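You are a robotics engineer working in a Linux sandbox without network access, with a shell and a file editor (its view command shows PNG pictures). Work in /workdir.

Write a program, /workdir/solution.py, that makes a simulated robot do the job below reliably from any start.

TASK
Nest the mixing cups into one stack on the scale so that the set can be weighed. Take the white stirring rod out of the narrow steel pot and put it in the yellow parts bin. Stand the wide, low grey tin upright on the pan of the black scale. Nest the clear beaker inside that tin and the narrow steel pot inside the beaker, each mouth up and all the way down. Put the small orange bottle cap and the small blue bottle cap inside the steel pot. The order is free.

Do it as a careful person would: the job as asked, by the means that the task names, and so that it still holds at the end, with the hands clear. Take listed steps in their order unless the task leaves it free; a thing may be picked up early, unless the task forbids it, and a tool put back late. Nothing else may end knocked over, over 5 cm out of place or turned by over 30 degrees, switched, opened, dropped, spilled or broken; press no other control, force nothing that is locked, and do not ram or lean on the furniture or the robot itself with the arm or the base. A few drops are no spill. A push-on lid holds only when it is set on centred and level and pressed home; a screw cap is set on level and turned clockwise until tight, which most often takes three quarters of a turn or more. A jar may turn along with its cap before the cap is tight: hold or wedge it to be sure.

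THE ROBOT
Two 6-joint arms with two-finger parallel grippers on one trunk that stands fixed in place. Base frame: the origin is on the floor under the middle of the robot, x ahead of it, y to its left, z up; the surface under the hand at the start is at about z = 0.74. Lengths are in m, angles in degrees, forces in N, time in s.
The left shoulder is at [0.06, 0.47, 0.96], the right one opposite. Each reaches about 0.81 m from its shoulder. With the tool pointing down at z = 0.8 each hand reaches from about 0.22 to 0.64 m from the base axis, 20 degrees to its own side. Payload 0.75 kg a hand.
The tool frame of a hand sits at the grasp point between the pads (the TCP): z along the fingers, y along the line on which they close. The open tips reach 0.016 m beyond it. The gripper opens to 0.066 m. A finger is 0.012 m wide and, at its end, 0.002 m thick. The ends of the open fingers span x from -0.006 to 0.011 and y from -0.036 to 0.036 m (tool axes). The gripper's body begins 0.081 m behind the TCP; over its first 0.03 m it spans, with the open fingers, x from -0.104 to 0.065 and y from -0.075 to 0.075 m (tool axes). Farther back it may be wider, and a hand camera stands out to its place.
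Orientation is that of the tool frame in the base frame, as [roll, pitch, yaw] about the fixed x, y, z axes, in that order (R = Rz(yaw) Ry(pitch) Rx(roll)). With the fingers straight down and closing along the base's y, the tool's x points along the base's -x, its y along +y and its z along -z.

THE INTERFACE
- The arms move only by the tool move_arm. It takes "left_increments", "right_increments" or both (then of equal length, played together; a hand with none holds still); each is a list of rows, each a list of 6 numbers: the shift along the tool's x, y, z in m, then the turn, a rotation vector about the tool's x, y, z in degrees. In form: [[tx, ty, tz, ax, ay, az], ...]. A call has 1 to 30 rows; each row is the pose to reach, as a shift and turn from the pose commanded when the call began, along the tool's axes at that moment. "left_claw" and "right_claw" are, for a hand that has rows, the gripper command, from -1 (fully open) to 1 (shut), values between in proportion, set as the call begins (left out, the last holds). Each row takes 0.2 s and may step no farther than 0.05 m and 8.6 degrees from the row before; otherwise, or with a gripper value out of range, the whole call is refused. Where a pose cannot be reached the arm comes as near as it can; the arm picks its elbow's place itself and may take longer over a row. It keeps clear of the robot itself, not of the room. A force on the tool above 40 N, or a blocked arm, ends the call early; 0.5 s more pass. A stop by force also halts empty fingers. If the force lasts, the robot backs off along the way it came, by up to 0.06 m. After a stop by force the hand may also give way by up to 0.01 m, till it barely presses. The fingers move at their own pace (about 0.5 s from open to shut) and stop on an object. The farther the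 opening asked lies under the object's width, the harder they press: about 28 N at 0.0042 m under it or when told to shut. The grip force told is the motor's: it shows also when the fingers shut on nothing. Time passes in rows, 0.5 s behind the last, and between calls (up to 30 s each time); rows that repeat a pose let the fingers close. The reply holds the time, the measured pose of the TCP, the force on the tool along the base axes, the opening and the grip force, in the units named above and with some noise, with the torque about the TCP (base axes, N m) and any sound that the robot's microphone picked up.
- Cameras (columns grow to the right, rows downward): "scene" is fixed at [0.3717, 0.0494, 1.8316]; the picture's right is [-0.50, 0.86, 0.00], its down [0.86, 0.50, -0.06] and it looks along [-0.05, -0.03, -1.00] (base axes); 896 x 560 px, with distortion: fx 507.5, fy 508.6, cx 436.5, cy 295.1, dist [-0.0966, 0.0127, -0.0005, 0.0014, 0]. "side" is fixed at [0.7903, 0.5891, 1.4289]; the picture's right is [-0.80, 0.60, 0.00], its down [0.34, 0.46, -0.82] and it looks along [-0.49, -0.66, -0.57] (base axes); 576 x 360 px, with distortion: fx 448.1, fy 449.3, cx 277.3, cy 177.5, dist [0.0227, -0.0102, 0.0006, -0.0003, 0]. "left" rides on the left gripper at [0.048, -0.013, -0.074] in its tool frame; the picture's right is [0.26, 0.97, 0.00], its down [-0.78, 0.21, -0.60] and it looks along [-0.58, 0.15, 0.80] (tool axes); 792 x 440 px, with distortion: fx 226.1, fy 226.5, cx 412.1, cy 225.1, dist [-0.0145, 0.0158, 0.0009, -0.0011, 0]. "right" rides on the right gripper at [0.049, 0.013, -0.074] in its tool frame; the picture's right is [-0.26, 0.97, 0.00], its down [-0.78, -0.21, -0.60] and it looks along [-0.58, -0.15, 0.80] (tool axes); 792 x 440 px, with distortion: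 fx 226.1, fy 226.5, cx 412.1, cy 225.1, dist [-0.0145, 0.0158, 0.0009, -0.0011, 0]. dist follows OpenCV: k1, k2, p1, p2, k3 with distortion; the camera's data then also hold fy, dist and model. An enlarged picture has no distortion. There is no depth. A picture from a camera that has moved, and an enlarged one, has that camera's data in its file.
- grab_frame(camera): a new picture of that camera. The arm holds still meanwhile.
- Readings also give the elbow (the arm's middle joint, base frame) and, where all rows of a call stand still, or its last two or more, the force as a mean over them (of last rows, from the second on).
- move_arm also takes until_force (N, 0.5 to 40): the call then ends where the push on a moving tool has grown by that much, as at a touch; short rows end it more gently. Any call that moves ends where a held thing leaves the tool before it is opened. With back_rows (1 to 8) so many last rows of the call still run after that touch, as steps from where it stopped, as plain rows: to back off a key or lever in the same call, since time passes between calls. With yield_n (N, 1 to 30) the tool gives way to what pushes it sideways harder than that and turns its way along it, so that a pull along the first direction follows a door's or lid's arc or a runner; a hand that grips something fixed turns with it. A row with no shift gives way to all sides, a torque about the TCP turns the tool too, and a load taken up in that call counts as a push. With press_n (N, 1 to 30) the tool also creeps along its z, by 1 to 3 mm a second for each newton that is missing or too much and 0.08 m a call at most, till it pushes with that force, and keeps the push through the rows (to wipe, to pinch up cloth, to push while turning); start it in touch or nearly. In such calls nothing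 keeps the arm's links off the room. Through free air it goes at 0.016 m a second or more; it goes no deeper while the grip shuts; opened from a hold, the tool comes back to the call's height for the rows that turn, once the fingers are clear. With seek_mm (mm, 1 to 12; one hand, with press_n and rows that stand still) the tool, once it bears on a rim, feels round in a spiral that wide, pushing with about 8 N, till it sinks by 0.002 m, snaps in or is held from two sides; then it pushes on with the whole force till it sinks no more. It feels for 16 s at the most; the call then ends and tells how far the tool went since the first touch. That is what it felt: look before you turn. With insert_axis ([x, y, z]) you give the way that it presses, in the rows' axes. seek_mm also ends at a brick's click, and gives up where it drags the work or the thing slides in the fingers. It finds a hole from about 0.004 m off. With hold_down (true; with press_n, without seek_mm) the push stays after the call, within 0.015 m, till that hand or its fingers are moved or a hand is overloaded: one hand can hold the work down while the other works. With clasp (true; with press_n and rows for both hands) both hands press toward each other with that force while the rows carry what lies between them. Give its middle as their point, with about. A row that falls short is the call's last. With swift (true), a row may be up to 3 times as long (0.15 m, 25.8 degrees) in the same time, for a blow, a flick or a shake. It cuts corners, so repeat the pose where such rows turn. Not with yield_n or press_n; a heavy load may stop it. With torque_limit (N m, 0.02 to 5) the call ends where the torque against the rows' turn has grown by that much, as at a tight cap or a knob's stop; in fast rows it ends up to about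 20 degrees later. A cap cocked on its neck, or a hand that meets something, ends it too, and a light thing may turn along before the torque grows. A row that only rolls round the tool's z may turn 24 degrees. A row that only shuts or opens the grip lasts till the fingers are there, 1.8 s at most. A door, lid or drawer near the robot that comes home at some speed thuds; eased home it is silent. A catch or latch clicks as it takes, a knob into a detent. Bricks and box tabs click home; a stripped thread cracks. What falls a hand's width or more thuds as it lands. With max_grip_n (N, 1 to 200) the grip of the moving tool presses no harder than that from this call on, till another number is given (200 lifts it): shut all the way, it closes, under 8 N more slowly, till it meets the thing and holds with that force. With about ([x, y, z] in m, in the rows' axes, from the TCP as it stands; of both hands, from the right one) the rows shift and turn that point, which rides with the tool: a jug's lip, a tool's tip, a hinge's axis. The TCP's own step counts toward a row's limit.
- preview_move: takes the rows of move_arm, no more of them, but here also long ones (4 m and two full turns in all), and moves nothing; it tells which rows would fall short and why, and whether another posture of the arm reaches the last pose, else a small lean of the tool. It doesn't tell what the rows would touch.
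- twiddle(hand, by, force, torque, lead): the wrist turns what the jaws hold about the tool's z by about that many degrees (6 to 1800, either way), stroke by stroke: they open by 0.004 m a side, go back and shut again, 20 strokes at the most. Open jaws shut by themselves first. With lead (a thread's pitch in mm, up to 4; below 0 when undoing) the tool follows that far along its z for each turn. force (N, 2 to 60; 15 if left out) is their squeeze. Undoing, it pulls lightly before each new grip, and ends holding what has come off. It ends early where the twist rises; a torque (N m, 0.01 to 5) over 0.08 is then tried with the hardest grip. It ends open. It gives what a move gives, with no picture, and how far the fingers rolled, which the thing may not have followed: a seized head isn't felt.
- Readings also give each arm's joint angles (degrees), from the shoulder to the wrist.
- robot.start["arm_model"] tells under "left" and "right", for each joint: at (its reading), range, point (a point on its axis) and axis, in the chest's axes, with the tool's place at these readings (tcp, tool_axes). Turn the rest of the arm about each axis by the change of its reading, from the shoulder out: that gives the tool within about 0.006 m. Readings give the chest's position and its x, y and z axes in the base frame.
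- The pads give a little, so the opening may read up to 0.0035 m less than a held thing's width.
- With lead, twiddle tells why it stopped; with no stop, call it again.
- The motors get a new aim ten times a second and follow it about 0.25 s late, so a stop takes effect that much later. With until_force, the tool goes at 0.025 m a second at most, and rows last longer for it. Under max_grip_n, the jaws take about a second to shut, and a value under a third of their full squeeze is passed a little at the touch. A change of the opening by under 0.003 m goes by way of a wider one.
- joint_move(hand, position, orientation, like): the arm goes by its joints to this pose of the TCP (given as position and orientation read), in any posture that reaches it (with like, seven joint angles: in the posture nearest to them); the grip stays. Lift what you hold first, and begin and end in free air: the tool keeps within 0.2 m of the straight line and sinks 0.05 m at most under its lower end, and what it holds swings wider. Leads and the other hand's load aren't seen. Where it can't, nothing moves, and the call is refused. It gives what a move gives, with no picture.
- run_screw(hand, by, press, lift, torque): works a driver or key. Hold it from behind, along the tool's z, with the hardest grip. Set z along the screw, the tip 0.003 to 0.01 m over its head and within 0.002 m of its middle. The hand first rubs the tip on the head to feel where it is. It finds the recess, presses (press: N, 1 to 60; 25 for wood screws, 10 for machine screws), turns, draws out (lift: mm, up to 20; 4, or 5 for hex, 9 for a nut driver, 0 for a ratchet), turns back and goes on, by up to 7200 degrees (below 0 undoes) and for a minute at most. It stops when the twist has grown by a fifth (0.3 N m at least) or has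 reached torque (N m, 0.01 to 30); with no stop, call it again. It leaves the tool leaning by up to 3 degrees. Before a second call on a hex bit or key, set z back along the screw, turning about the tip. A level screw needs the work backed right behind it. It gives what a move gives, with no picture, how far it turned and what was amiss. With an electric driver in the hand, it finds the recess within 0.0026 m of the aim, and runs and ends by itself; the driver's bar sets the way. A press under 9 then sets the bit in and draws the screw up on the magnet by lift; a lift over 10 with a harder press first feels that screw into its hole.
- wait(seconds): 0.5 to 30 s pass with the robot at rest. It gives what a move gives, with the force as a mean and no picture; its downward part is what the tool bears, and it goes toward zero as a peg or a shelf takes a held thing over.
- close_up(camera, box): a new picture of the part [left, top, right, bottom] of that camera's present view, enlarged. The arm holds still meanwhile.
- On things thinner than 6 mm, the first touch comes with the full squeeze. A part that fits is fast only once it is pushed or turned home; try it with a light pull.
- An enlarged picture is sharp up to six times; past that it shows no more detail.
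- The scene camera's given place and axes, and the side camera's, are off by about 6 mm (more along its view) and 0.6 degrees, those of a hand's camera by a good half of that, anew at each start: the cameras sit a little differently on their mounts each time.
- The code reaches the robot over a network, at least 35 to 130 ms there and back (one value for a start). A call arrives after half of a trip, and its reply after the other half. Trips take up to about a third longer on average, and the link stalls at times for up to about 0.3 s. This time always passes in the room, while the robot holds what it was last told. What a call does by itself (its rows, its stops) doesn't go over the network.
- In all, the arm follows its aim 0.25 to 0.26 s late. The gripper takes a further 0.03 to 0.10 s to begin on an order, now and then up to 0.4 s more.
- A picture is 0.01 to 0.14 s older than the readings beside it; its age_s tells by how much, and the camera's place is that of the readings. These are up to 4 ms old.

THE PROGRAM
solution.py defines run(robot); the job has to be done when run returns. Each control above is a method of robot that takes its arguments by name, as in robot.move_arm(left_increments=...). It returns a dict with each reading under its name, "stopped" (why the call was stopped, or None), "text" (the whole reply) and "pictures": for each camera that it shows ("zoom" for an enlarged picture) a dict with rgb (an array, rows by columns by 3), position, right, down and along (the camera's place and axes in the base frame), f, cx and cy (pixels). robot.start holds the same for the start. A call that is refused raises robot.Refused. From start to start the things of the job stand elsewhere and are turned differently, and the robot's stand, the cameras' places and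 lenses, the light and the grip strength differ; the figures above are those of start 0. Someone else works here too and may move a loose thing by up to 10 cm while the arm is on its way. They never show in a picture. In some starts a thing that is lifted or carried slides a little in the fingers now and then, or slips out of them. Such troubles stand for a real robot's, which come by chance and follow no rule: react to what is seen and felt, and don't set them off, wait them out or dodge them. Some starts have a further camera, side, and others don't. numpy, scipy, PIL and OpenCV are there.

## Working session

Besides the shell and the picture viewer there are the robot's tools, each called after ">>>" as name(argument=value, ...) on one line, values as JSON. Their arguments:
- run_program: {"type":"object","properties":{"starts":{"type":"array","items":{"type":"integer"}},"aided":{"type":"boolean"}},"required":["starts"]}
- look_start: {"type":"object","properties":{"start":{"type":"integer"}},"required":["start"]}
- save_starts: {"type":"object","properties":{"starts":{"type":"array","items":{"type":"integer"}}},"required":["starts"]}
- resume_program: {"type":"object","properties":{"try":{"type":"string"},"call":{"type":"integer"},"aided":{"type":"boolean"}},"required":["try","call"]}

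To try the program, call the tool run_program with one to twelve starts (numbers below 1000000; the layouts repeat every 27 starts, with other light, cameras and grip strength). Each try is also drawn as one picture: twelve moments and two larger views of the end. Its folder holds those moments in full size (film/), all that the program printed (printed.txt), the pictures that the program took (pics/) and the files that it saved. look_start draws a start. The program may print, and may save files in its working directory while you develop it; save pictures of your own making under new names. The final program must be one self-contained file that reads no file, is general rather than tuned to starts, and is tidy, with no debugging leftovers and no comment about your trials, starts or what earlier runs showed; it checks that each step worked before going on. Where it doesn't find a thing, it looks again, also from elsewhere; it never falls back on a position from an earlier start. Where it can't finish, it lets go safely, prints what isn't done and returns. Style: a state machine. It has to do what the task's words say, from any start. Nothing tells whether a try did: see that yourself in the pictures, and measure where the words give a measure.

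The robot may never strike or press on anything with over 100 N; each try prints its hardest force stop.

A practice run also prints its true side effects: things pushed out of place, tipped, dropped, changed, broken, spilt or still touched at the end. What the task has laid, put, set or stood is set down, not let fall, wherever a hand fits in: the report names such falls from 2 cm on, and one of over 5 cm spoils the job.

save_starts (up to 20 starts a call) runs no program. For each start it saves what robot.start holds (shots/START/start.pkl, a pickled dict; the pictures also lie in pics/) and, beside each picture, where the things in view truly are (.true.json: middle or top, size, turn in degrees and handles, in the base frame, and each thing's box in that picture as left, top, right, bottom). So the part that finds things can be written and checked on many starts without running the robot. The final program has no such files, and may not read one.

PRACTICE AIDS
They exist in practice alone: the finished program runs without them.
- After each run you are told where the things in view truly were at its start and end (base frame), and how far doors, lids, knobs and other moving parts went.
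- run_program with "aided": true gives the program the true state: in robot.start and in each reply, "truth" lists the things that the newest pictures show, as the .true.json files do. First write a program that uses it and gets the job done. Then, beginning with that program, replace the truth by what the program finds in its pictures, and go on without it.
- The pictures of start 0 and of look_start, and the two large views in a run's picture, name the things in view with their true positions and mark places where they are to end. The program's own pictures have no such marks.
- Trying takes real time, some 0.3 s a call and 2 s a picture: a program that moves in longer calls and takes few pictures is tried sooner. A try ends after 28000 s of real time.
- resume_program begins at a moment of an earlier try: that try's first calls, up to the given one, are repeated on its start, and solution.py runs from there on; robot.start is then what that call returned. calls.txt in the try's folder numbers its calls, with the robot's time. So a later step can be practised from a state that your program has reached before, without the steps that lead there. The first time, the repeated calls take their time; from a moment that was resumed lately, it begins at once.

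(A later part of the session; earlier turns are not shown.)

>>> run_program(starts=[177,180,172,183,168,173,185,166,169,176,181,186])

```text
start 177: the program ran to its end; ended at 678 s after 355 calls; force stops 0; side effects: none; picture: runs/035_start177/film.png
truly, at the start (base frame, m): stirring rod middle [0.305, 0.101, 0.816], turned -90.0 degrees; repair kit bin middle [0.445, 0.264, 0.802], turned 85.0 degrees; scrap tin middle [0.396, -0.23, 0.77], turned -149.0 degrees; bench scale pan top [0.473, -0.07, 0.758], turned -90.0 degrees; lab beaker middle [0.516, -0.374, 0.787], turned 174.0 degrees; stirrer pot middle [0.305, 0.12, 0.78], turned -90.0 degrees; lid middle [0.285, 0.0, 0.748], turned -90.0 degrees; lid middle [0.285, -0.13, 0.748], turned -90.0 degrees; bench scale tare button middle [0.369, -0.125, 0.759], slid to -0.0 (shut 0.0, open 0.002); bench scale middle [0.455, -0.07, 0.749], turned -90.0 degrees
truly, at the end (base frame, m): stirring rod middle [0.455, 0.26, 0.75], turned -3.0 degrees; repair kit bin middle [0.445, 0.264, 0.802], turned 85.0 degrees; scrap tin middle [0.475, -0.069, 0.788], turned -134.0 degrees; bench scale pan top [0.473, -0.07, 0.758], turned -90.0 degrees; lab beaker middle [0.478, -0.065, 0.809], turned -140.0 degrees; stirrer pot middle [0.476, -0.066, 0.807], turned -101.0 degrees; lid middle [0.472, -0.067, 0.795], turned -95.0 degrees; lid middle [0.475, -0.07, 0.779], turned -93.0 degrees; stator middle [0.5, -0.55, 0.907], turned 95.0 degrees; pad of route cards middle [0.37, 0.5, 0.745], turned -90.0 degrees; bench scale tare button middle [0.369, -0.125, 0.759], slid to -0.0 (shut 0.0, open 0.002); sponge middle [0.4, 0.65, 0.756]
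truly, parts that move: bench scale tare button slides from 0 (shut) to 2 (open) mm: -0 at the start, -0 to -0 on the way, -0 at the end; barcode scanner trigger turns from 0 (shut) to 12 (open) degrees: -0 at the start, -0 to -0 on the way, -0 at the end; air valve turns from 0 (shut) to 90 (open) degrees: 90 at the start, 90 to 90 on the way, 90 at the end; index button slides from 0 (shut) to 4 (open) mm: -0 at the start, -0 to -0 on the way, -0 at the end; earthing finger slides from 0 (shut) to 12 (open) mm: 6 at the start, 6 to 6 on the way, 6 at the end
Done: the cups are nested on the scale.

start 180: the program ran to its end; ended at 716 s after 371 calls; force stops 0; side effects: none; picture: runs/035_start180/film.png
truly, at the start (base frame, m): stirring rod middle [0.3, 0.072, 0.816], turned -90.0 degrees; repair kit bin middle [0.49, 0.151, 0.802], turned 0.0 degrees; scrap tin middle [0.33, -0.34, 0.77], turned 75.0 degrees; bench scale pan top [0.468, -0.099, 0.758], turned -90.0 degrees; lab beaker middle [0.473, -0.376, 0.787], turned -72.0 degrees; stirrer pot middle [0.3, 0.091, 0.78], turned -90.0 degrees; lid middle [0.28, -0.029, 0.748], turned -90.0 degrees; lid middle [0.28, -0.159, 0.748], turned -90.0 degrees; stator middle [0.45, -0.6, 0.907], turned 95.0 degrees; bench scale tare button middle [0.364, -0.154, 0.759], slid to -0.0 (shut 0.0, open 0.002); bench scale middle [0.45, -0.099, 0.749], turned -90.0 degrees; bore gauge middle [0.63, -0.279, 0.91], turned -90.0 degrees; earthing finger middle [0.571, -0.6, 0.809], slid to 0.006 (shut 0.0, open 0.012); barcode scanner middle [0.64, 0.191, 0.836], turned 90.0 degrees
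truly, at the end (base frame, m): stirring rod middle [0.492, 0.155, 0.75], turned 55.0 degrees; repair kit bin middle [0.49, 0.151, 0.802], turned 0.0 degrees; scrap tin middle [0.463, -0.092, 0.788], turned 90.0 degrees; bench scale pan top [0.468, -0.099, 0.758], turned -90.0 degrees; lab beaker middle [0.463, -0.089, 0.809], turned -26.0 degrees; stirrer pot middle [0.464, -0.09, 0.807], turned -116.0 degrees; lid middle [0.464, -0.091, 0.795], turned -109.0 degrees; lid middle [0.463, -0.09, 0.779], turned -107.0 degrees; stator middle [0.45, -0.6, 0.907], turned 95.0 degrees; pad of route cards middle [0.32, 0.45, 0.745], turned -90.0 degrees; sponge middle [0.35, 0.6, 0.756]; index button middle [0.545, 0.515, 0.818], slid to -0.0 (shut 0.0, open 0.004); bench scale tare button middle [0.364, -0.154, 0.759], slid to -0.0 (shut 0.0, open 0.002); call button middle [0.545, 0.592, 0.818], slid to -0.0 (shut 0.0, open 0.004)
truly, parts that move: bench scale tare button slides from 0 (shut) to 2 (open) mm: -0 at the start, -0 to -0 on the way, -0 at the end; earthing finger slides from 0 (shut) to 12 (open) mm: 6 at the start, 6 to 6 on the way, 6 at the end; index button slides from 0 (shut) to 4 (open) mm: -0 at the start, -0 to -0 on the way, -0 at the end; call button slides from 0 (shut) to 4 (open) mm: -0 at the start, -0 to -0 on the way, -0 at the end; air valve turns from 0 (shut) to 90 (open) degrees: 90 at the start, 90 to 90 on the way, 90 at the end
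Done: the cups are nested on the scale.

start 172: the program ran to its end; ended at 685 s after 360 calls; force stops 0; side effects: none; picture: runs/035_start172/film.png
truly, at the start (base frame, m): stirring rod middle [0.335, 0.151, 0.816], turned -90.0 degrees; repair kit bin middle [0.522, 0.222, 0.802], turned -4.0 degrees; scrap tin middle [0.408, -0.297, 0.77], turned 86.0 degrees; bench scale pan top [0.503, -0.02, 0.758], turned -90.0 degrees; lab beaker middle [0.51, -0.17, 0.787], turned -167.0 degrees; stirrer pot middle [0.335, 0.17, 0.78], turned -90.0 degrees; lid middle [0.315, 0.05, 0.748], turned -90.0 degrees; lid middle [0.315, -0.08, 0.748], turned -90.0 degrees; bench scale tare button middle [0.399, -0.075, 0.759], slid to -0.0 (shut 0.0, open 0.002); stator middle [0.45, -0.5, 0.907], turned 95.0 degrees; bench scale middle [0.485, -0.02, 0.749], turned -90.0 degrees; bore gauge middle [0.665, -0.2, 0.91], turned -90.0 degrees; earthing finger middle [0.571, -0.5, 0.809], slid to 0.006 (shut 0.0, open 0.012)
truly, at the end (base frame, m): stirring rod middle [0.517, 0.227, 0.75], turned -96.0 degrees; repair kit bin middle [0.517, 0.223, 0.802], turned -6.0 degrees; scrap tin middle [0.488, -0.014, 0.788], turned 105.0 degrees; bench scale pan top [0.503, -0.02, 0.758], turned -90.0 degrees; lab beaker middle [0.491, -0.011, 0.809], turned -151.0 degrees; stirrer pot middle [0.489, -0.012, 0.807], turned -113.0 degrees; lid middle [0.481, -0.005, 0.79], turned -113.0 degrees; lid middle [0.495, -0.017, 0.778], turned -99.0 degrees; stator middle [0.45, -0.5, 0.907], turned 95.0 degrees; pad of route cards middle [0.32, 0.55, 0.745], turned -90.0 degrees; earthing finger middle [0.571, -0.5, 0.809], slid to 0.006 (shut 0.0,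 open 0.012); index button middle [0.545, 0.615, 0.818], slid to -0.0 (shut 0.0, open 0.004)
truly, parts that move: bench scale tare button slides from 0 (shut) to 2 (open) mm: -0 at the start, -0 to -0 on the way, -0 at the end; earthing finger slides from 0 (shut) to 12 (open) mm: 6 at the start, 6 to 6 on the way, 6 at the end; air valve turns from 0 (shut) to 90 (open) degrees: 90 at the start, 90 to 90 on the way, 90 at the end; barcode scanner trigger turns from 0 (shut) to 12 (open) degrees: -0 at the start, -0 to -0 on the way, -0 at the end; index button slides from 0 (shut) to 4 (open) mm: -0 at the start, -0 to -0 on the way, -0 at the end
Done: the cups are nested on the scale.

start 183: the program ran to its end; ended at 650 s after 348 calls; force stops 0; side effects: none; picture: runs/035_start183/film.png
truly, at the start (base frame, m): stirring rod middle [0.35, 0.176, 0.816], turned -90.0 degrees; repair kit bin middle [0.54, 0.255, 0.802], turned 0.0 degrees; scrap tin middle [0.35, -0.155, 0.77], turned 33.0 degrees; bench scale pan top [0.518, 0.005, 0.758], turned -90.0 degrees; lab beaker middle [0.524, -0.164, 0.787], turned 74.0 degrees; stirrer pot middle [0.35, 0.195, 0.78], turned -90.0 degrees; lid middle [0.33, 0.075, 0.748], turned -90.0 degrees; lid middle [0.33, -0.055, 0.748], turned -90.0 degrees; bench scale tare button middle [0.414, -0.05, 0.759], slid to -0.0 (shut 0.0, open 0.002); bench scale middle [0.5, 0.005, 0.749], turned -90.0 degrees; bore gauge middle [0.68, -0.175, 0.91], turned -90.0 degrees
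truly, at the end (base frame, m): stirring rod middle [0.523, 0.261, 0.746], turned -34.0 degrees; repair kit bin middle [0.537, 0.255, 0.802], turned -1.0 degrees; scrap tin middle [0.509, 0.001, 0.788], turned 32.0 degrees; bench scale pan top [0.518, 0.005, 0.758], turned -90.0 degrees; lab beaker middle [0.509, -0.001, 0.809], turned 115.0 degrees; stirrer pot middle [0.508, 0.001, 0.806], turned -104.0 degrees; lid middle [0.52, 0.001, 0.79], turned -88.0 degrees; lid middle [0.499, 0.002, 0.778], turned -78.0 degrees; stator middle [0.5, -0.55, 0.907], turned 95.0 degrees; pad of route cards middle [0.37, 0.5, 0.745], turned -90.0 degrees; sponge middle [0.4, 0.65, 0.756]
truly, parts that move: bench scale tare button slides from 0 (shut) to 2 (open) mm: -0 at the start, -0 to -0 on the way, -0 at the end; barcode scanner trigger turns from 0 (shut) to 12 (open) degrees: -0 at the start, -0 to -0 on the way, -0 at the end; air valve turns from 0 (shut) to 90 (open) degrees: 90 at the start, 90 to 90 on the way, 90 at the end
Done: the cups are nested on the scale.

start 168: the program ran to its end; ended at 721 s after 381 calls; force stops 0; side effects: none; picture: runs/035_start168/film.png
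truly, at the start (base frame, m): stirring rod middle [0.35, 0.13, 0.816], turned -90.0 degrees; repair kit bin middle [0.54, 0.209, 0.802], turned 0.0 degrees; scrap tin middle [0.327, -0.202, 0.77], turned -19.0 degrees; bench scale pan top [0.518, -0.041, 0.758], turned -90.0 degrees; lab beaker middle [0.495, -0.348, 0.787], turned 148.0 degrees; stirrer pot middle [0.35, 0.149, 0.78], turned -90.0 degrees; lid middle [0.33, 0.029, 0.748], turned -90.0 degrees; lid middle [0.33, -0.101, 0.748], turned -90.0 degrees; bench scale tare button middle [0.414, -0.096, 0.759], slid to -0.0 (shut 0.0, open 0.002); bench scale middle [0.5, -0.041, 0.749], turned -90.0 degrees; bore gauge middle [0.68, -0.221, 0.91], turned -90.0 degrees
truly, at the end (base frame, m): stirring rod middle [0.539, 0.206, 0.75], turned -89.0 degrees; repair kit bin middle [0.54, 0.209, 0.802], turned 0.0 degrees; scrap tin middle [0.504, -0.042, 0.788], turned -20.0 degrees; bench scale pan top [0.518, -0.041, 0.758], turned -90.0 degrees; lab beaker middle [0.505, -0.04, 0.809], turned 180.0 degrees; stirrer pot middle [0.503, -0.04, 0.807], turned -116.0 degrees; lid middle [0.496, -0.039, 0.795], turned -107.0 degrees; lid middle [0.499, -0.039, 0.779], turned -104.0 degrees; stator middle [0.5, -0.55, 0.907], turned 95.0 degrees; pad of route cards middle [0.37, 0.5, 0.745], turned -90.0 degrees; sponge middle [0.4, 0.65, 0.756]
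truly, parts that move: bench scale tare button slides from 0 (shut) to 2 (open) mm: -0 at the start, -0 to -0 on the way, -0 at the end; barcode scanner trigger turns from 0 (shut) to 12 (open) degrees: -0 at the start, -0 to -0 on the way, -0 at the end; air valve turns from 0 (shut) to 90 (open) degrees: 90 at the start, 90 to 90 on the way, 90 at the end; index button slides from 0 (shut) to 4 (open) mm: -0 at the start, -0 to -0 on the way, -0 at the end; earthing finger slides from 0 (shut) to 12 (open) mm: 6 at the start, 6 to 6 on the way, 6 at the end
Done: the cups are nested on the scale.

start 173: the program ran to its end; ended at 705 s after 381 calls; force stops 0; side effects: none; picture: runs/035_start173/film.png
truly, at the start (base frame, m): stirring rod middle [0.317, 0.051, 0.816], turned -90.0 degrees; repair kit bin middle [0.475, 0.186, 0.802], turned 10.0 degrees; scrap tin middle [0.349, -0.333, 0.77], turned 84.0 degrees; bench scale pan top [0.485, -0.12, 0.758], turned -90.0 degrees; lab beaker middle [0.475, -0.408, 0.787], turned 4.0 degrees; stirrer pot middle [0.317, 0.07, 0.78], turned -90.0 degrees; lid middle [0.297, -0.05, 0.748], turned -90.0 degrees; lid middle [0.297, -0.18, 0.748], turned -90.0 degrees; bench scale tare button middle [0.381, -0.175, 0.759], slid to -0.0 (shut 0.0, open 0.002); stator middle [0.5, -0.6, 0.907], turned 95.0 degrees; bench scale middle [0.467, -0.12, 0.749], turned -90.0 degrees; bore gauge middle [0.647, -0.3, 0.91], turned -90.0 degrees; barcode scanner middle [0.657, 0.17, 0.836], turned 90.0 degrees
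truly, at the end (base frame, m): stirring rod middle [0.481, 0.186, 0.75], turned 80.0 degrees; repair kit bin middle [0.475, 0.186, 0.802], turned 10.0 degrees; scrap tin middle [0.483, -0.12, 0.788], turned 95.0 degrees; bench scale pan top [0.485, -0.12, 0.758], turned -90.0 degrees; lab beaker middle [0.481, -0.119, 0.809], turned 33.0 degrees; stirrer pot middle [0.483, -0.118, 0.807], turned -108.0 degrees; lid middle [0.48, -0.118, 0.794], turned -102.0 degrees; lid middle [0.481, -0.119, 0.778], turned -92.0 degrees; pad of route cards middle [0.37, 0.45, 0.745], turned -90.0 degrees; stator middle [0.5, -0.6, 0.907], turned 95.0 degrees; bench scale tare button middle [0.381, -0.175, 0.759], slid to -0.0 (shut 0.0, open 0.002); sponge middle [0.4, 0.6, 0.756]; index button middle [0.595, 0.515, 0.818], slid to -0.0 (shut 0.0, open 0.004)
truly, parts that move: bench scale tare button slides from 0 (shut) to 2 (open) mm: -0 at the start, -0 to -0 on the way, -0 at the end; index button slides from 0 (shut) to 4 (open) mm: -0 at the start, -0 to -0 on the way, -0 at the end; air valve turns from 0 (shut) to 90 (open) degrees: 90 at the start, 90 to 90 on the way, 90 at the end; earthing finger slides from 0 (shut) to 12 (open) mm: 6 at the start, 6 to 6 on the way, 6 at the end; barcode scanner trigger turns from 0 (shut) to 12 (open) degrees: -0 at the start, -0 to -0 on the way, -0 at the end
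Done: the cups are nested on the scale.

start 185: the program ran to its end; ended at 592 s after 328 calls; force stops 0; side effects: none; picture: runs/035_start185/film.png
truly, at the start (base frame, m): stirring rod middle [0.339, 0.151, 0.816], turned -90.0 degrees; repair kit bin middle [0.529, 0.23, 0.802], turned 0.0 degrees; scrap tin middle [0.295, -0.293, 0.77], turned -163.0 degrees; bench scale pan top [0.507, -0.02, 0.758], turned -90.0 degrees; lab beaker middle [0.468, -0.305, 0.787], turned 106.0 degrees; stirrer pot middle [0.339, 0.17, 0.78], turned -90.0 degrees; lid middle [0.319, 0.05, 0.748], turned -90.0 degrees; lid middle [0.319, -0.08, 0.748], turned -90.0 degrees; bench scale tare button middle [0.403, -0.075, 0.759], slid to -0.0 (shut 0.0, open 0.002); stator middle [0.45, -0.5, 0.907], turned 95.0 degrees; bench scale middle [0.489, -0.02, 0.749], turned -90.0 degrees; bore gauge middle [0.669, -0.2, 0.91], turned -90.0 degrees; earthing finger middle [0.571, -0.5, 0.809], slid to 0.006 (shut 0.0, open 0.012)
truly, at the end (base frame, m): stirring rod middle [0.532, 0.225, 0.75], turned -90.0 degrees; repair kit bin middle [0.529, 0.23, 0.802], turned 0.0 degrees; scrap tin middle [0.496, -0.021, 0.788], turned -156.0 degrees; bench scale pan top [0.507, -0.02, 0.758], turned -90.0 degrees; lab beaker middle [0.497, -0.021, 0.809], turned 131.0 degrees; stirrer pot middle [0.495, -0.02, 0.806], turned -113.0 degrees; lid middle [0.489, -0.017, 0.794], turned -105.0 degrees; lid middle [0.492, -0.02, 0.778], turned -99.0 degrees; stator middle [0.45, -0.5, 0.907], turned 95.0 degrees; pad of route cards middle [0.32, 0.55, 0.745], turned -90.0 degrees; earthing finger middle [0.571, -0.5, 0.809], slid to 0.006 (shut 0.0, open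 0.012)
truly, parts that move: bench scale tare button slides from 0 (shut) to 2 (open) mm: -0 at the start, -0 to -0 on the way, -0 at the end; earthing finger slides from 0 (shut) to 12 (open) mm: 6 at the start, 6 to 6 on the way, 6 at the end; index button slides from 0 (shut) to 4 (open) mm: -0 at the start, -0 to -0 on the way, -0 at the end; air valve turns from 0 (shut) to 90 (open) degrees: 90 at the start, 90 to 90 on the way, 90 at the end; emergency stop slides from 0 (shut) to 8 (open) mm: 0 at the start, 0 to 0 on the way, 0 at the end; barcode scanner trigger turns from 0 (shut) to 12 (open) degrees: -0 at the start, -0 to -0 on the way, -0 at the end
Done: the cups are nested on the scale.

start 166: the program ran to its end; ended at 717 s after 360 calls; force stops 0; side effects: none; picture: runs/035_start166/film.png
truly, at the start (base frame, m): stirring rod middle [0.35, 0.18, 0.816], turned -90.0 degrees; repair kit bin middle [0.491, 0.242, 0.802], turned -175.0 degrees; scrap tin middle [0.317, -0.196, 0.77], turned 82.0 degrees; bench scale pan top [0.518, 0.009, 0.758], turned -90.0 degrees; lab beaker middle [0.424, -0.259, 0.787], turned 11.0 degrees; stirrer pot middle [0.35, 0.199, 0.78], turned -90.0 degrees; lid middle [0.33, 0.079, 0.748], turned -90.0 degrees; lid middle [0.33, -0.051, 0.748], turned -90.0 degrees; bench scale tare button middle [0.414, -0.046, 0.759], slid to -0.0 (shut 0.0, open 0.002); bench scale middle [0.5, 0.009, 0.749], turned -90.0 degrees; stator middle [0.5, -0.5, 0.907], turned 95.0 degrees; bore gauge middle [0.68, -0.171, 0.91], turned -90.0 degrees
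truly, at the end (base frame, m): stirring rod middle [0.493, 0.242, 0.75], turned 94.0 degrees; repair kit bin middle [0.491, 0.242, 0.802], turned -175.0 degrees; scrap tin middle [0.506, 0.007, 0.788], turned 79.0 degrees; bench scale pan top [0.518, 0.009, 0.758], turned -90.0 degrees; lab beaker middle [0.505, 0.005, 0.809], turned 79.0 degrees; stirrer pot middle [0.506, 0.007, 0.806], turned -88.0 degrees; lid middle [0.5, 0.007, 0.794], turned -61.0 degrees; lid middle [0.5, 0.011, 0.778], turned -52.0 degrees; stator middle [0.5, -0.5, 0.907], turned 95.0 degrees; pad of route cards middle [0.37, 0.55, 0.745], turned -90.0 degrees
truly, parts that move: bench scale tare button slides from 0 (shut) to 2 (open) mm: -0 at the start, -0 to -0 on the way, -0 at the end; air valve turns from 0 (shut) to 90 (open) degrees: 90 at the start, 90 to 90 on the way, 90 at the end; earthing finger slides from 0 (shut) to 12 (open) mm: 6 at the start, 6 to 6 on the way, 6 at the end
Done: the cups are nested on the scale.

start 169: the program ran to its end; ended at 856 s after 492 calls; force stops 0; side effects: none; picture: runs/035_start169/film.png
truly, at the start (base frame, m): stirring rod middle [0.35, 0.192, 0.816], turned -90.0 degrees; repair kit bin middle [0.502, 0.262, 0.802], turned -7.0 degrees; scrap tin middle [0.386, -0.187, 0.77], turned -58.0 degrees; bench scale pan top [0.518, 0.021, 0.758], turned -90.0 degrees; lab beaker middle [0.533, -0.152, 0.787], turned 56.0 degrees; stirrer pot middle [0.35, 0.211, 0.78], turned -90.0 degrees; lid middle [0.33, 0.091, 0.748], turned -90.0 degrees; lid middle [0.33, -0.039, 0.748], turned -90.0 degrees; bench scale tare button middle [0.414, -0.034, 0.759], slid to -0.0 (shut 0.0, open 0.002); bench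 scale middle [0.5, 0.021, 0.749], turned -90.0 degrees; barcode scanner middle [0.69, 0.311, 0.836], turned 90.0 degrees; pad of route cards middle [0.37, 0.5, 0.745], turned -90.0 degrees; bore gauge middle [0.68, -0.159, 0.91], turned -90.0 degrees
truly, at the end (base frame, m): stirring rod middle [0.505, 0.253, 0.75], turned -100.0 degrees; repair kit bin middle [0.502, 0.262, 0.802], turned -7.0 degrees; scrap tin middle [0.505, 0.02, 0.788], turned -54.0 degrees; bench scale pan top [0.518, 0.021, 0.758], turned -90.0 degrees; lab beaker middle [0.506, 0.016, 0.809], turned 82.0 degrees; stirrer pot middle [0.506, 0.018, 0.806], turned -110.0 degrees; lid middle [0.499, 0.019, 0.794], turned -90.0 degrees; lid middle [0.501, 0.014, 0.778], turned -82.0 degrees; stator middle [0.5, -0.55, 0.907], turned 95.0 degrees; pad of route cards middle [0.37, 0.5, 0.745], turned -90.0 degrees; sponge middle [0.4, 0.65, 0.756]
truly, parts that move: bench scale tare button slides from 0 (shut) to 2 (open) mm: -0 at the start, -0 to -0 on the way, -0 at the end; air valve turns from 0 (shut) to 90 (open) degrees: 90 at the start, 90 to 90 on the way, 90 at the end
lower: the pot does not go into the beaker
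Done: the cups are nested on the scale.

start 176: the program ran to its end; ended at 677 s after 378 calls; force stops 0; side effects: none; picture: runs/035_start176/film.png
truly, at the start (base frame, m): stirring rod middle [0.35, 0.191, 0.816], turned -90.0 degrees; repair kit bin middle [0.478, 0.244, 0.802], turned 176.0 degrees; scrap tin middle [0.323, -0.225, 0.77], turned -173.0 degrees; bench scale pan top [0.518, 0.02, 0.758], turned -90.0 degrees; lab beaker middle [0.457, -0.226, 0.787], turned 57.0 degrees; stirrer pot middle [0.35, 0.21, 0.78], turned -90.0 degrees; lid middle [0.33, 0.09, 0.748], turned -90.0 degrees; lid middle [0.33, -0.04, 0.748], turned -90.0 degrees; bench scale tare button middle [0.414, -0.035, 0.759], slid to -0.0 (shut 0.0, open 0.002); bench scale middle [0.5, 0.02, 0.749], turned -90.0 degrees; bore gauge middle [0.68, -0.16, 0.91], turned -90.0 degrees; barcode scanner middle [0.69, 0.31, 0.836], turned 90.0 degrees; pad of route cards middle [0.37, 0.5, 0.745], turned -90.0 degrees
truly, at the end (base frame, m): stirring rod middle [0.489, 0.252, 0.75], turned 83.0 degrees; repair kit bin middle [0.478, 0.244, 0.802], turned 176.0 degrees; scrap tin middle [0.5, 0.024, 0.788], turned -164.0 degrees; bench scale pan top [0.518, 0.02, 0.758], turned -90.0 degrees; lab beaker middle [0.501, 0.02, 0.809], turned 86.0 degrees; stirrer pot middle [0.501, 0.022, 0.806], turned -106.0 degrees; lid middle [0.504, 0.021, 0.794], turned -87.0 degrees; lid middle [0.504, 0.022, 0.778], turned -82.0 degrees; stator middle [0.5, -0.55, 0.907], turned 95.0 degrees; pad of route cards middle [0.37, 0.5, 0.745], turned -90.0 degrees; sponge middle [0.4, 0.65, 0.756]
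truly, parts that move: bench scale tare button slides from 0 (shut) to 2 (open) mm: -0 at the start, -0 to -0 on the way, -0 at the end; barcode scanner trigger turns from 0 (shut) to 12 (open) degrees: -0 at the start, -0 to -0 on the way, -0 at the end; air valve turns from 0 (shut) to 90 (open) degrees: 90 at the start, 90 to 90 on the way, 90 at the end; earthing finger slides from 0 (shut) to 12 (open) mm: 6 at the start, 6 to 6 on the way, 6 at the end
Done: the cups are nested on the scale.

start 181: the program ran to its end; ended at 650 s after 364 calls; force stops 0; side effects: none; picture: runs/035_start181/film.png
truly, at the start (base frame, m): stirring rod middle [0.3, 0.189, 0.816], turned -90.0 degrees; repair kit bin middle [0.452, 0.285, 0.802], turned 5.0 degrees; scrap tin middle [0.409, -0.277, 0.77], turned 50.0 degrees; bench scale pan top [0.468, 0.018, 0.758], turned -90.0 degrees; lab beaker middle [0.49, -0.127, 0.787], turned 108.0 degrees; stirrer pot middle [0.3, 0.208, 0.78], turned -90.0 degrees; lid middle [0.28, 0.088, 0.748], turned -90.0 degrees; lid middle [0.28, -0.042, 0.748], turned -90.0 degrees; bench scale tare button middle [0.364, -0.037, 0.759], slid to -0.0 (shut 0.0, open 0.002); bench scale middle [0.45, 0.018, 0.749], turned -90.0 degrees; barcode scanner middle [0.64, 0.308, 0.836], turned 90.0 degrees; bore gauge middle [0.63, -0.162, 0.91], turned -90.0 degrees
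truly, at the end (base frame, m): stirring rod middle [0.449, 0.29, 0.75], turned -83.0 degrees; repair kit bin middle [0.452, 0.285, 0.802], turned 5.0 degrees; scrap tin middle [0.462, 0.021, 0.788], turned 73.0 degrees; bench scale pan top [0.468, 0.018, 0.758], turned -90.0 degrees; lab beaker middle [0.465, 0.019, 0.809], turned 144.0 degrees; stirrer pot middle [0.464, 0.02, 0.806], turned -100.0 degrees; lid middle [0.461, 0.022, 0.794], turned -87.0 degrees; lid middle [0.46, 0.027, 0.778], turned -82.0 degrees; stator middle [0.45, -0.5, 0.907], turned 95.0 degrees; pad of route cards middle [0.32, 0.55, 0.745], turned -90.0 degrees; earthing finger middle [0.571, -0.5, 0.809], slid to 0.006 (shut 0.0, open 0.012)
truly, parts that move: bench scale tare button slides from 0 (shut) to 2 (open) mm: -0 at the start, -0 to -0 on the way, -0 at the end; earthing finger slides from 0 (shut) to 12 (open) mm: 6 at the start, 6 to 6 on the way, 6 at the end; barcode scanner trigger turns from 0 (shut) to 12 (open) degrees: -0 at the start, -0 to -0 on the way, -0 at the end; air valve turns from 0 (shut) to 90 (open) degrees: 90 at the start, 90 to 90 on the way, 90 at the end
Done: the cups are nested on the scale.

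start 186: the program ran to its end; ended at 710 s after 364 calls; force stops 0; side effects: none; picture: runs/035_start186/film.png
truly, at the start (base frame, m): stirring rod middle [0.4, 0.13, 0.816], turned -90.0 degrees; repair kit bin middle [0.535, 0.218, 0.802], turned 175.0 degrees; scrap tin middle [0.388, -0.23, 0.77], turned -129.0 degrees; bench scale pan top [0.568, -0.041, 0.758], turned -90.0 degrees; lab beaker middle [0.546, -0.279, 0.787], turned 58.0 degrees; stirrer pot middle [0.4, 0.149, 0.78], turned -90.0 degrees; lid middle [0.38, 0.029, 0.748], turned -90.0 degrees; lid middle [0.38, -0.101, 0.748], turned -90.0 degrees; bench scale tare button middle [0.464, -0.096, 0.759], slid to -0.0 (shut 0.0, open 0.002); bench scale middle [0.55, -0.041, 0.749], turned -90.0 degrees
truly, at the end (base frame, m): stirring rod middle [0.533, 0.212, 0.75], turned 84.0 degrees; repair kit bin middle [0.535, 0.218, 0.802], turned 175.0 degrees; scrap tin middle [0.552, -0.037, 0.788], turned -117.0 degrees; bench scale pan top [0.568, -0.041, 0.758], turned -90.0 degrees; lab beaker middle [0.551, -0.036, 0.809], turned 82.0 degrees; stirrer pot middle [0.551, -0.034, 0.806], turned -111.0 degrees; lid middle [0.547, -0.035, 0.794], turned -100.0 degrees; lid middle [0.549, -0.035, 0.778], turned -94.0 degrees; pad of route cards middle [0.42, 0.45, 0.745], turned -90.0 degrees; stator middle [0.55, -0.6, 0.907], turned 95.0 degrees; sponge middle [0.45, 0.6, 0.756]
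truly, parts that move: bench scale tare button slides from 0 (shut) to 2 (open) mm: -0 at the start, -0 to -0 on the way, -0 at the end; barcode scanner trigger turns from 0 (shut) to 12 (open) degrees: -0 at the start, -0 to -0 on the way, -0 at the end; air valve turns from 0 (shut) to 90 (open) degrees: 90 at the start, 90 to 90 on the way, 90 at the end; index button slides from 0 (shut) to 4 (open) mm: -0 at the start, -0 to -0 on the way, -0 at the end; emergency stop slides from 0 (shut) to 8 (open) mm: 0 at the start, 0 to 0 on the way, 0 at the end; call button slides from 0 (shut) to 4 (open) mm: -0 at the start, -0 to -0 on the way, -0 at the end
approach: the tin is not where it was seen
Done: the cups are nested on the scale.
```

```bash
cd /workdir && for d in runs/035_*; do echo "== $d"; grep -E "gauge|bear|XX|!!" $d/log.txt | cut -c1-330; done
```

```text
== runs/035_start166
   gauge 19.0 off [-1.   1.3  0.7] sup 0.90 
   gauge 18.5 off [ 0.2 -0.3  1.4] sup 0.96 
   bear #245 190 s from [ 0.7 -2.  16.5] z/lead/F 16.5/0/5 12.4/1/7 9.7/3/10 8.3/7/12 6.2/10/15 5.1/14/17 3.7/17/20 1.4/17/18 1.3/22/24 -0.3/19/18 -0.7/23/23 -2.5/20/18 -2.8/25/24 -4.5/21/20 -5.9/23/20 -7.0/25/21 -8.2/26/21 -9.1/27/22 -9.9/25/21 -10.8/26/21 -11.7/26/21 -12.7/26/22 -13.8/25/21 -15.0/26/22 -15.8/26/23 -16.1/24/20 
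   gauge -5.0 off [-1.9  1.5 -1.5] sup 0.83 
   gauge -5.5 off [-0.1  0.6  1.3] sup 0.92 
   bear #310 157 s from [-29.3 -13.2  -0.7] z/lead/F -0.7/0/2 -0.4/5/8 -0.6/10/11 -1.4/14/16 -1.9/19/18 -1.9/22/20 -3.7/21/17 -4.3/24/19 -4.7/24/20 -5.5/24/19 -6.3/25/20 -6.8/25/19 -7.3/26/20 -7.9/25/20 -8.2/26/21 -8.6/24/17 -9.5/28/22 -9.7/25/19 -9.7/26/22 -9.7/24/21 -9.7/23/18 side [ 2.3 -0.4] F [2.1, -3.5, 17.5] w 0.0037 
   gauge -10.5 off [-0.   4.1 -1.8] sup 0.83 
   gauge -11.0 off [1.  2.1 0.1] sup 0.76 
   gauge -11.0 off [1.  0.1 0.6] sup 0.86 
== runs/035_start168
   gauge 17.0 off [-1.3  0.7 -0.2] sup 0.87 
   gauge 17.0 off [-0.5 -0.5  0.8] sup 0.94 
   bear #246 172 s from [ 0.7 -1.7 14.5] z/lead/F 14.5/-0/-2 12.7/3/-1 12.1/7/0 11.0/11/3 9.5/15/4 6.8/17/5 5.7/21/8 3.7/24/10 2.2/27/13 1.7/32/15 0.6/36/16 0.0/40/20 -2.6/41/16 -3.1/45/21 -5.5/44/20 -7.4/45/20 -8.9/46/21 -10.4/47/20 -12.1/47/21 -13.4/47/21 -14.7/47/22 -16.1/46/20 -16.9/48/23 -17.2/46/21 -17.4/47/22 -17.5/47/23 
   gauge -7.0 off [-5.   7.6 -0.9] sup 0.83 
   gauge -7.0 off [0.1 0.1 0.3] sup 0.91 
   bear #291 78 s from [-29.2 -14.3  -4. ] z/lead/F -4.0/-2/3 -4.0/3/9 -5.4/7/12 -5.6/11/17 -5.9/16/19 -6.6/17/19 -7.1/19/19 -7.3/20/19 -7.5/21/21 -7.7/19/19 -7.7/21/19 -7.8/22/22 side [4.6 0.3] F [2.5, -5.9, 21.7] w 0.0035 
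   gauge -8.5 off [ 6.4  2.2 -1.2] sup 0.83 
   gauge -9.0 off [-0.6 -0.1  0.8] sup 0.90 
   bear #330 61 s from [-30.5 -15.   -6. ] z/lead/F -6.0/-2/3 -6.4/3/8 -7.4/7/12 -7.5/12/19 -8.2/13/16 -8.3/17/19 -8.6/18/18 -8.8/22/20 -8.9/22/20 -9.1/21/21 -8.9/20/19 side [4.4 0.5] F [1.8, -7.3, 18.9] w 0.0033 
   gauge -9.5 off [ 6.7  2.7 -1.3] sup 0.79 
   gauge -11.0 off [-1.9 -2.5 -0.3] sup 0.84 
   gauge -11.0 off [ 1.  -0.4  0.4] sup 0.91 
== runs/035_start169
  XX Setback the pot does not go into the beaker
   gauge 18.5 off [ 4.8  2.9 -1.5] sup 0.93 
   gauge 18.5 off [-1.  -1.   0.6] sup 0.98 
   bear #365 118 s from [ 1.5 -2.  17.8] z/lead/F 17.8/1/7 12.6/1/6 10.3/4/6 6.5/5/8 4.9/8/11 3.1/12/14 1.0/15/17 -0.9/18/20 -4.2/17/16 -4.5/22/19 -7.0/24/19 -9.1/26/21 -10.6/25/21 -12.0/25/20 -13.6/27/20 -15.2/29/23 -15.5/27/22 -15.6/27/21 -15.7/28/23 -15.8/27/20 -15.9/29/22 side [ 0.7 -2.5] F [-2.2, 3.2, 22.3] w 0.0416 
   gauge -4.5 off [-1.5  2.6 -1.4] sup 0.86 
   gauge -5.0 off [-0.4 -0.   1.5] sup 0.94 
   bear #439 184 s from [-30.1 -15.1  -2.9] z/lead/F -2.9/-2/5 -3.5/3/11 -3.4/8/14 -3.8/12/18 -4.5/15/17 -5.2/19/18 -5.7/21/20 -5.9/21/21 -6.6/19/19 -6.8/20/20 -7.2/20/19 -7.5/21/19 -7.9/21/20 -8.1/21/18 -8.2/23/21 -8.6/21/19 -8.9/23/19 -9.5/24/22 -10.0/22/20 -10.2/21/20 -10.2/22/20 -10.2/23/22 -10.3/20/17 side [2.4 0.3] F [-0.4
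   gauge -11.0 off [ 0.6  2.1 -1.2] sup 0.86 
   gauge -11.0 off [ 2.5  4.4 -2.3] sup 0.83 
   gauge -11.0 off [-0.3 -0.7  0.9] sup 0.90 
== runs/035_start172
   gauge 18.0 off [-0.1 -1.6  1.8] sup 0.90 
   gauge 17.5 off [-0.2 -0.3  1.1] sup 0.96 
   bear #258 191 s from [ 1.1 -1.9 15.4] z/lead/F 15.4/-0/6 10.7/0/7 8.3/3/8 5.9/5/12 3.9/8/14 2.0/11/18 0.3/15/19 -3.3/15/17 -3.9/19/24 -5.8/16/17 -6.2/20/22 -8.2/18/18 -8.5/22/24 -9.8/19/19 -11.3/22/23 -12.9/20/18 -13.2/25/26 -14.7/21/21 -16.0/21/22 -17.3/21/21 -18.4/21/23 -18.8/20/20 -19.1/22/22 -19.6/22/22 -19.8/22/22 -20.1/
   gauge -8.0 off [ 0.8  1.  -2.5] sup 0.89 
   gauge -8.5 off [-0.1 -0.2  1. ] sup 0.94 
   bear #300 81 s from [-30.5 -14.5  -2.9] z/lead/F -2.9/-1/2 -3.2/4/9 -5.9/6/10 -6.3/11/16 -6.3/16/21 -7.0/14/17 -7.3/18/19 -7.9/19/18 -8.5/21/21 -8.9/20/18 -8.9/23/23 -8.8/21/20 -8.7/22/21 side [ 5.  -0.1] F [1.1, -3.2, 21.1] w 0.0029 
   gauge -10.5 off [ 7.9  4.2 -0.7] sup 0.85 
   gauge -11.0 off [0.5 1.7 1.7] sup 0.80 
   gauge -11.0 off [-0.1  0.9  0.8] sup 0.91 
== runs/035_start173
   gauge 19.5 off [-2.8  1.1 -1.5] sup 0.91 
   gauge 19.5 off [ 0.6 -0.   0.5] sup 0.96 
   bear #264 185 s from [ 0.6 -2.4 18.3] z/lead/F 18.3/1/-8 19.3/7/-2 16.5/9/-3 15.1/13/1 11.6/14/-0 10.5/18/4 9.7/22/5 8.6/26/8 7.8/30/6 7.3/35/12 6.2/39/14 5.7/43/17 4.8/47/18 3.9/51/21 1.8/50/18 1.5/55/21 -0.5/54/20 -2.3/55/20 -3.9/57/20 -5.4/58/22 -6.4/56/20 -7.5/59/22 -8.6/57/22 -9.6/57/21 -10.4/57/22 -11.3/56/21 -12.5/57/2
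   gauge -4.0 off [-5.5  3.9 -1.1] sup 0.86 
   gauge -4.5 off [0.7 0.5 0.9] sup 0.93 
   bear #326 129 s from [-31.1 -10.4  -0.8] z/lead/F -0.8/-1/6 -2.1/3/8 -3.4/7/14 -3.3/12/16 -3.5/17/20 -4.1/15/16 -4.4/20/21 -4.9/18/18 -5.7/20/18 -6.6/22/20 -7.3/21/18 -8.0/22/20 -8.7/22/19 -9.4/22/19 -10.1/23/21 -10.1/21/16 -10.1/26/24 -10.2/24/22 -10.1/22/20 -10.2/22/20 side [ 2.5 -0.6] F [-0.1, -1.3, 19.6] w 0.0043 
   gauge -11.0 off [ 3.2  3.9 -0.6] sup 0.83 
   gauge -11.0 off [ 2.7 -1.2  1.8] sup 0.89 
   gauge -11.0 off [-0.8  0.6  0.1] sup 0.95 
== runs/035_start176
   gauge 18.0 off [-2.2 -0.1 -0. ] sup 0.81 
   gauge 18.0 off [-0.5 -0.4  0.9] sup 0.91 
   bear #253 131 s from [ 2.  -1.9 17. ] z/lead/F 17.0/1/-4 17.1/6/-0 13.1/7/2 11.9/11/2 10.1/14/4 7.8/17/5 5.4/19/8 3.4/22/11 2.4/26/11 1.8/31/14 1.2/35/16 0.6/40/18 -0.3/44/20 -3.0/43/18 -3.3/48/24 -5.1/44/18 -5.7/49/23 -7.0/46/19 -8.7/48/21 -10.3/48/20 -11.8/48/21 -13.1/49/22 -13.5/48/21 -13.8/50/23 -14.0/48/22 -14.1/47/20 -1
   gauge -5.0 off [-4.2  6.  -0.1] sup 0.76 
   gauge -5.0 off [0.5 0.7 0.3] sup 0.88 
   bear #320 154 s from [-28.7 -13.9  -2. ] z/lead/F -2.0/-1/2 -2.0/4/9 -4.2/7/12 -4.1/12/19 -5.0/13/16 -5.0/18/22 -5.4/15/16 -5.5/20/23 -5.8/18/18 -6.3/20/20 -6.7/20/20 -7.1/21/19 -7.5/21/20 -7.9/21/20 -8.2/21/20 -8.5/21/18 -9.1/23/22 -9.5/21/20 -9.9/21/20 -10.0/21/20 -10.0/22/21 -10.0/20/19 side [ 3.6 -0.7] F [1.1, -0.8, 19.2]
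   gauge -10.5 off [ 9.3  3.6 -1.1] sup 0.74 
   gauge -11.0 off [-2.1  4.3 -0.3] sup 0.71 
   gauge -11.0 off [ 0.8 -0.6  0.7] sup 0.81 
== runs/035_start177
   gauge 16.5 off [-1.  -0.8 -0.4] sup 0.85 
   gauge 15.0 off [-0.1 -0.1  2.3] sup 0.93 
   bear #243 145 s from [ 0.4 -0.6 12.5] z/lead/F 12.5/-1/7 8.0/-0/6 5.5/2/9 3.5/5/11 1.6/9/14 -0.7/11/16 -1.8/15/19 -4.2/17/16 -4.9/21/22 -6.9/19/17 -7.2/23/22 -9.0/22/18 -9.4/26/24 -11.2/23/19 -13.0/25/20 -14.3/25/22 -15.9/25/20 -16.6/27/22 -16.9/26/23 -17.1/25/21 -17.4/26/22 -17.6/26/23 -17.8/25/21 -17.7/26/22 -17.7/27/23 sid
   gauge -6.0 off [-1.1  0.6 -2.4] sup 0.82 
   gauge -6.5 off [0.  0.1 0.8] sup 0.90 
   bear #300 129 s from [-31.2  -9.2  -4.3] z/lead/F -4.3/-2/4 -4.2/3/7 -4.3/8/12 -4.4/13/16 -4.5/17/19 -4.8/18/17 -5.3/23/19 -5.7/24/19 -6.2/24/19 -7.0/24/21 -7.3/23/19 -7.6/24/17 -8.3/28/20 -9.1/27/25 -9.0/25/20 -9.0/25/19 -9.1/27/21 -8.8/26/20 side [3.1 0.6] F [1.6, -1.9, 20.5] w 0.0041 
   gauge -10.5 off [ 4.9  7.1 -1.1] sup 0.82 
   gauge -11.0 off [ 0.8 -0.9  1.7] sup 0.80 
   gauge -11.0 off [0.4 0.2 0.6] sup 0.90 
== runs/035_start180
   gauge 19.5 off [-0.5 -1.8  1.1] sup 0.85 
   gauge 19.5 off [-0.3 -0.4  0.6] sup 0.95 
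   bear #263 249 s from [ 0.9 -2.5 18.7] z/lead/F 18.7/1/6 14.5/2/6 10.9/3/8 9.1/7/11 8.0/10/13 6.6/14/16 5.1/18/19 0.5/17/16 0.1/22/22 -2.1/19/17 -2.4/24/25 -4.3/20/18 -4.7/25/25 -6.6/21/18 -6.8/26/23 -8.5/23/20 -9.9/24/20 -11.4/26/22 -12.9/24/20 -14.1/25/20 -15.7/27/22 -16.2/26/22 -16.5/26/21 -16.7/27/22 -16.9/26/23 -16.9/25/2
   gauge -7.5 off [ 0.3  2.  -1.3] sup 0.84 
   gauge -7.5 off [-0.2 -0.3  0.8] sup 0.93 
   bear #307 89 s from [-31.6 -11.   -2.7] z/lead/F -2.7/-1/3 -2.9/4/8 -4.7/7/10 -6.2/11/16 -6.1/16/21 -6.9/14/17 -7.3/19/17 -8.1/22/20 -8.6/21/19 -9.4/22/20 -9.5/23/19 -9.2/24/22 -9.3/22/17 -9.3/26/23 side [ 4.9 -0.6] F [0.3, -2.9, 22.6] w 0.0041 
   gauge -10.5 off [ 8.6  1.6 -0.7] sup 0.84 
   gauge -11.0 off [4.6 0.2 0.5] sup 0.86 
   gauge -11.0 off [0.4 0.2 0.5] sup 0.92 
== runs/035_start181
   gauge 17.0 off [1.9 0.  1.6] sup 0.91 
   gauge 17.0 off [-0.  -0.3  0.2] sup 0.98 
   bear #251 135 s from [ 0.3 -1.7 14.4] z/lead/F 14.4/-1/6 9.8/-0/6 7.5/2/9 5.4/5/11 2.7/8/14 0.6/11/18 -0.4/15/21 -3.7/13/16 -4.1/18/24 -6.2/14/16 -6.6/18/23 -8.2/15/17 -8.4/20/24 -9.8/16/20 -11.3/18/22 -12.9/17/21 -14.2/18/21 -15.3/18/21 -16.3/18/22 -16.6/17/21 -16.9/19/25 -17.1/17/22 -17.2/17/21 -17.1/19/23 side [ 2.1 -2.7] 
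   gauge -6.0 off [ 1.2  0.6 -1. ] sup 0.91 
   gauge -6.0 off [-0.  -0.   0.5] sup 0.95 
   bear #308 127 s from [-31.2 -13.9  -1.8] z/lead/F -1.8/-1/8 -3.4/3/10 -4.8/6/14 -4.8/11/21 -5.2/10/16 -5.4/15/23 -6.0/12/17 -6.2/16/21 -6.9/14/19 -7.3/15/20 -7.5/15/19 -8.0/16/21 -8.4/15/19 -8.9/16/20 -9.0/16/21 -9.0/14/19 -9.0/15/20 -9.0/15/20 side [ 4.4 -1. ] F [0.8, 0.5, 19.7] w 0.0043 
   gauge -10.5 off [ 5.8  0.7 -0.3] sup 0.88 
   gauge -11.0 off [ 0.4 -0.8  1.3] sup 0.86 
   gauge -11.0 off [0.3 0.2 0.6] sup 0.93 
== runs/035_start183
   gauge 18.0 off [0.7 5.1 0.2] sup 0.95 
   gauge 18.0 off [1.3 0.3 0.1] sup 0.98 
   bear #232 134 s from [ 1.6 -2.2 15.9] z/lead/F 15.9/-0/6 10.4/-1/6 9.5/3/7 7.1/6/10 4.9/9/12 3.0/12/15 0.4/14/16 -0.1/19/20 -2.8/19/16 -3.2/24/23 -5.4/20/17 -5.8/25/22 -7.4/23/19 -9.3/26/21 -10.8/26/20 -12.5/26/21 -13.8/27/20 -15.1/28/23 -15.4/27/21 -15.6/28/22 -15.8/29/24 -15.9/26/19 -15.9/30/24 -15.9/28/24 side [ 2.  -2.3] 
   gauge -5.0 off [-0.6 -1.5 -1.3] sup 0.90 
   gauge -5.5 off [0.8 0.4 0.5] sup 0.96 
   bear #296 146 s from [-30.3 -13.6  -3.1] z/lead/F -3.1/-2/0 -3.1/3/9 -3.9/8/13 -4.3/12/16 -4.3/17/18 -5.0/19/16 -5.2/24/22 -5.7/22/17 -5.9/25/20 -6.5/25/19 -6.8/26/20 -7.4/25/19 -7.7/27/20 -7.9/27/20 -8.4/26/20 -8.7/27/19 -9.2/27/22 -9.5/25/20 -9.5/25/20 -9.5/25/20 -9.5/26/20 side [3.1 0.6] F [1.0, 0.0, 20.3] w 0.0040 
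   gauge -10.5 off [ 2.1  4.3 -0.4] sup 0.91 
   gauge -11.0 off [ 4.   2.3 -2.2] sup 0.82 
   gauge -11.0 off [1.3 0.2 0.5] sup 0.91 
== runs/035_start185
   gauge 16.5 off [ 0.1 -0.1 -0.1] sup 0.87 
   gauge 16.0 off [1.1 0.1 1.4] sup 0.96 
   bear #226 116 s from [-0.3 -1.4 13.4] z/lead/F 13.4/-1/5 9.4/0/5 7.3/3/9 5.4/6/11 3.8/10/13 2.1/13/16 0.4/16/19 -3.6/17/16 -4.0/22/22 -5.7/20/17 -6.1/24/22 -8.1/22/18 -8.4/27/25 -9.9/23/20 -11.5/25/20 -13.1/26/22 -14.6/25/21 -15.9/25/22 -16.1/25/22 -16.2/25/23 -16.3/24/21 -16.4/25/22 side [ 1.2 -1.3] F [-1.3, 0.4, 22.1] w 0.0
   gauge -5.5 off [-2.1  0.6 -1.7] sup 0.89 
   gauge -5.5 off [0.7 0.8 0.8] sup 0.94 
   bear #279 116 s from [-30.3 -14.   -1.7] z/lead/F -1.7/-1/3 -1.7/4/8 -3.9/7/11 -4.1/12/16 -4.2/17/20 -4.9/17/17 -5.4/20/20 -5.8/20/18 -6.5/23/20 -7.0/23/20 -7.6/22/20 -8.2/22/18 -8.6/23/20 -8.8/23/18 -8.8/25/23 -8.8/23/19 -8.8/25/21 side [ 3.8 -0.8] F [-2.4, 6.5, 21.4] w 0.0046 
   gauge -10.0 off [ 4.2  1.1 -0.8] sup 0.85 
   gauge -11.0 off [-2.3 -1.7 -0.3] sup 0.82 
   gauge -11.0 off [-0.8  0.6  0.5] sup 0.90 
== runs/035_start186
  XX Setback the tin is not where it was seen
   gauge 20.5 off [-1.6 -1.4  0.2] sup 0.90 
   gauge 20.0 off [-0.6  0.3  0.9] sup 0.96 
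   bear #256 164 s from [ 0.3 -2.6 18.2] z/lead/F 18.2/0/0 15.9/3/4 12.5/4/5 10.3/7/7 8.2/10/10 7.4/14/12 4.9/17/16 2.9/20/18 2.0/24/22 -0.3/22/16 -1.0/26/22 -2.7/25/19 -4.7/28/20 -6.5/29/20 -8.2/30/21 -10.0/30/21 -11.5/30/21 -13.0/30/21 -14.4/31/21 -15.7/30/21 -16.5/31/22 -16.8/31/22 -17.3/31/23 -17.4/30/22 -17.6/30/22 -17.7/30
   gauge -5.5 off [-2.7 -0.9 -2.2] sup 0.88 
   gauge -5.5 off [0.2 1.2 0.6] sup 0.96 
   bear #314 129 s from [-27.5 -17.9  -2.5] z/lead/F -2.5/-0/3 -2.8/4/9 -4.2/8/11 -4.1/13/15 -4.5/18/19 -5.1/18/17 -5.7/21/18 -6.0/24/20 -6.8/23/20 -7.3/22/19 -7.8/24/20 -8.3/24/20 -8.9/24/19 -9.3/24/19 -9.6/26/21 -9.6/25/20 -9.5/25/19 -9.5/26/21 side [3.5 0.1] F [-0.5, 2.8, 21.1] w 0.0048 
   gauge -10.5 off [ 3.3 -0.3 -0.6] sup 0.87 
   gauge -11.0 off [ 1.1 -2.  -1.3] sup 0.91 
   gauge -11.0 off [0.9 0.4 0.5] sup 0.87 
```

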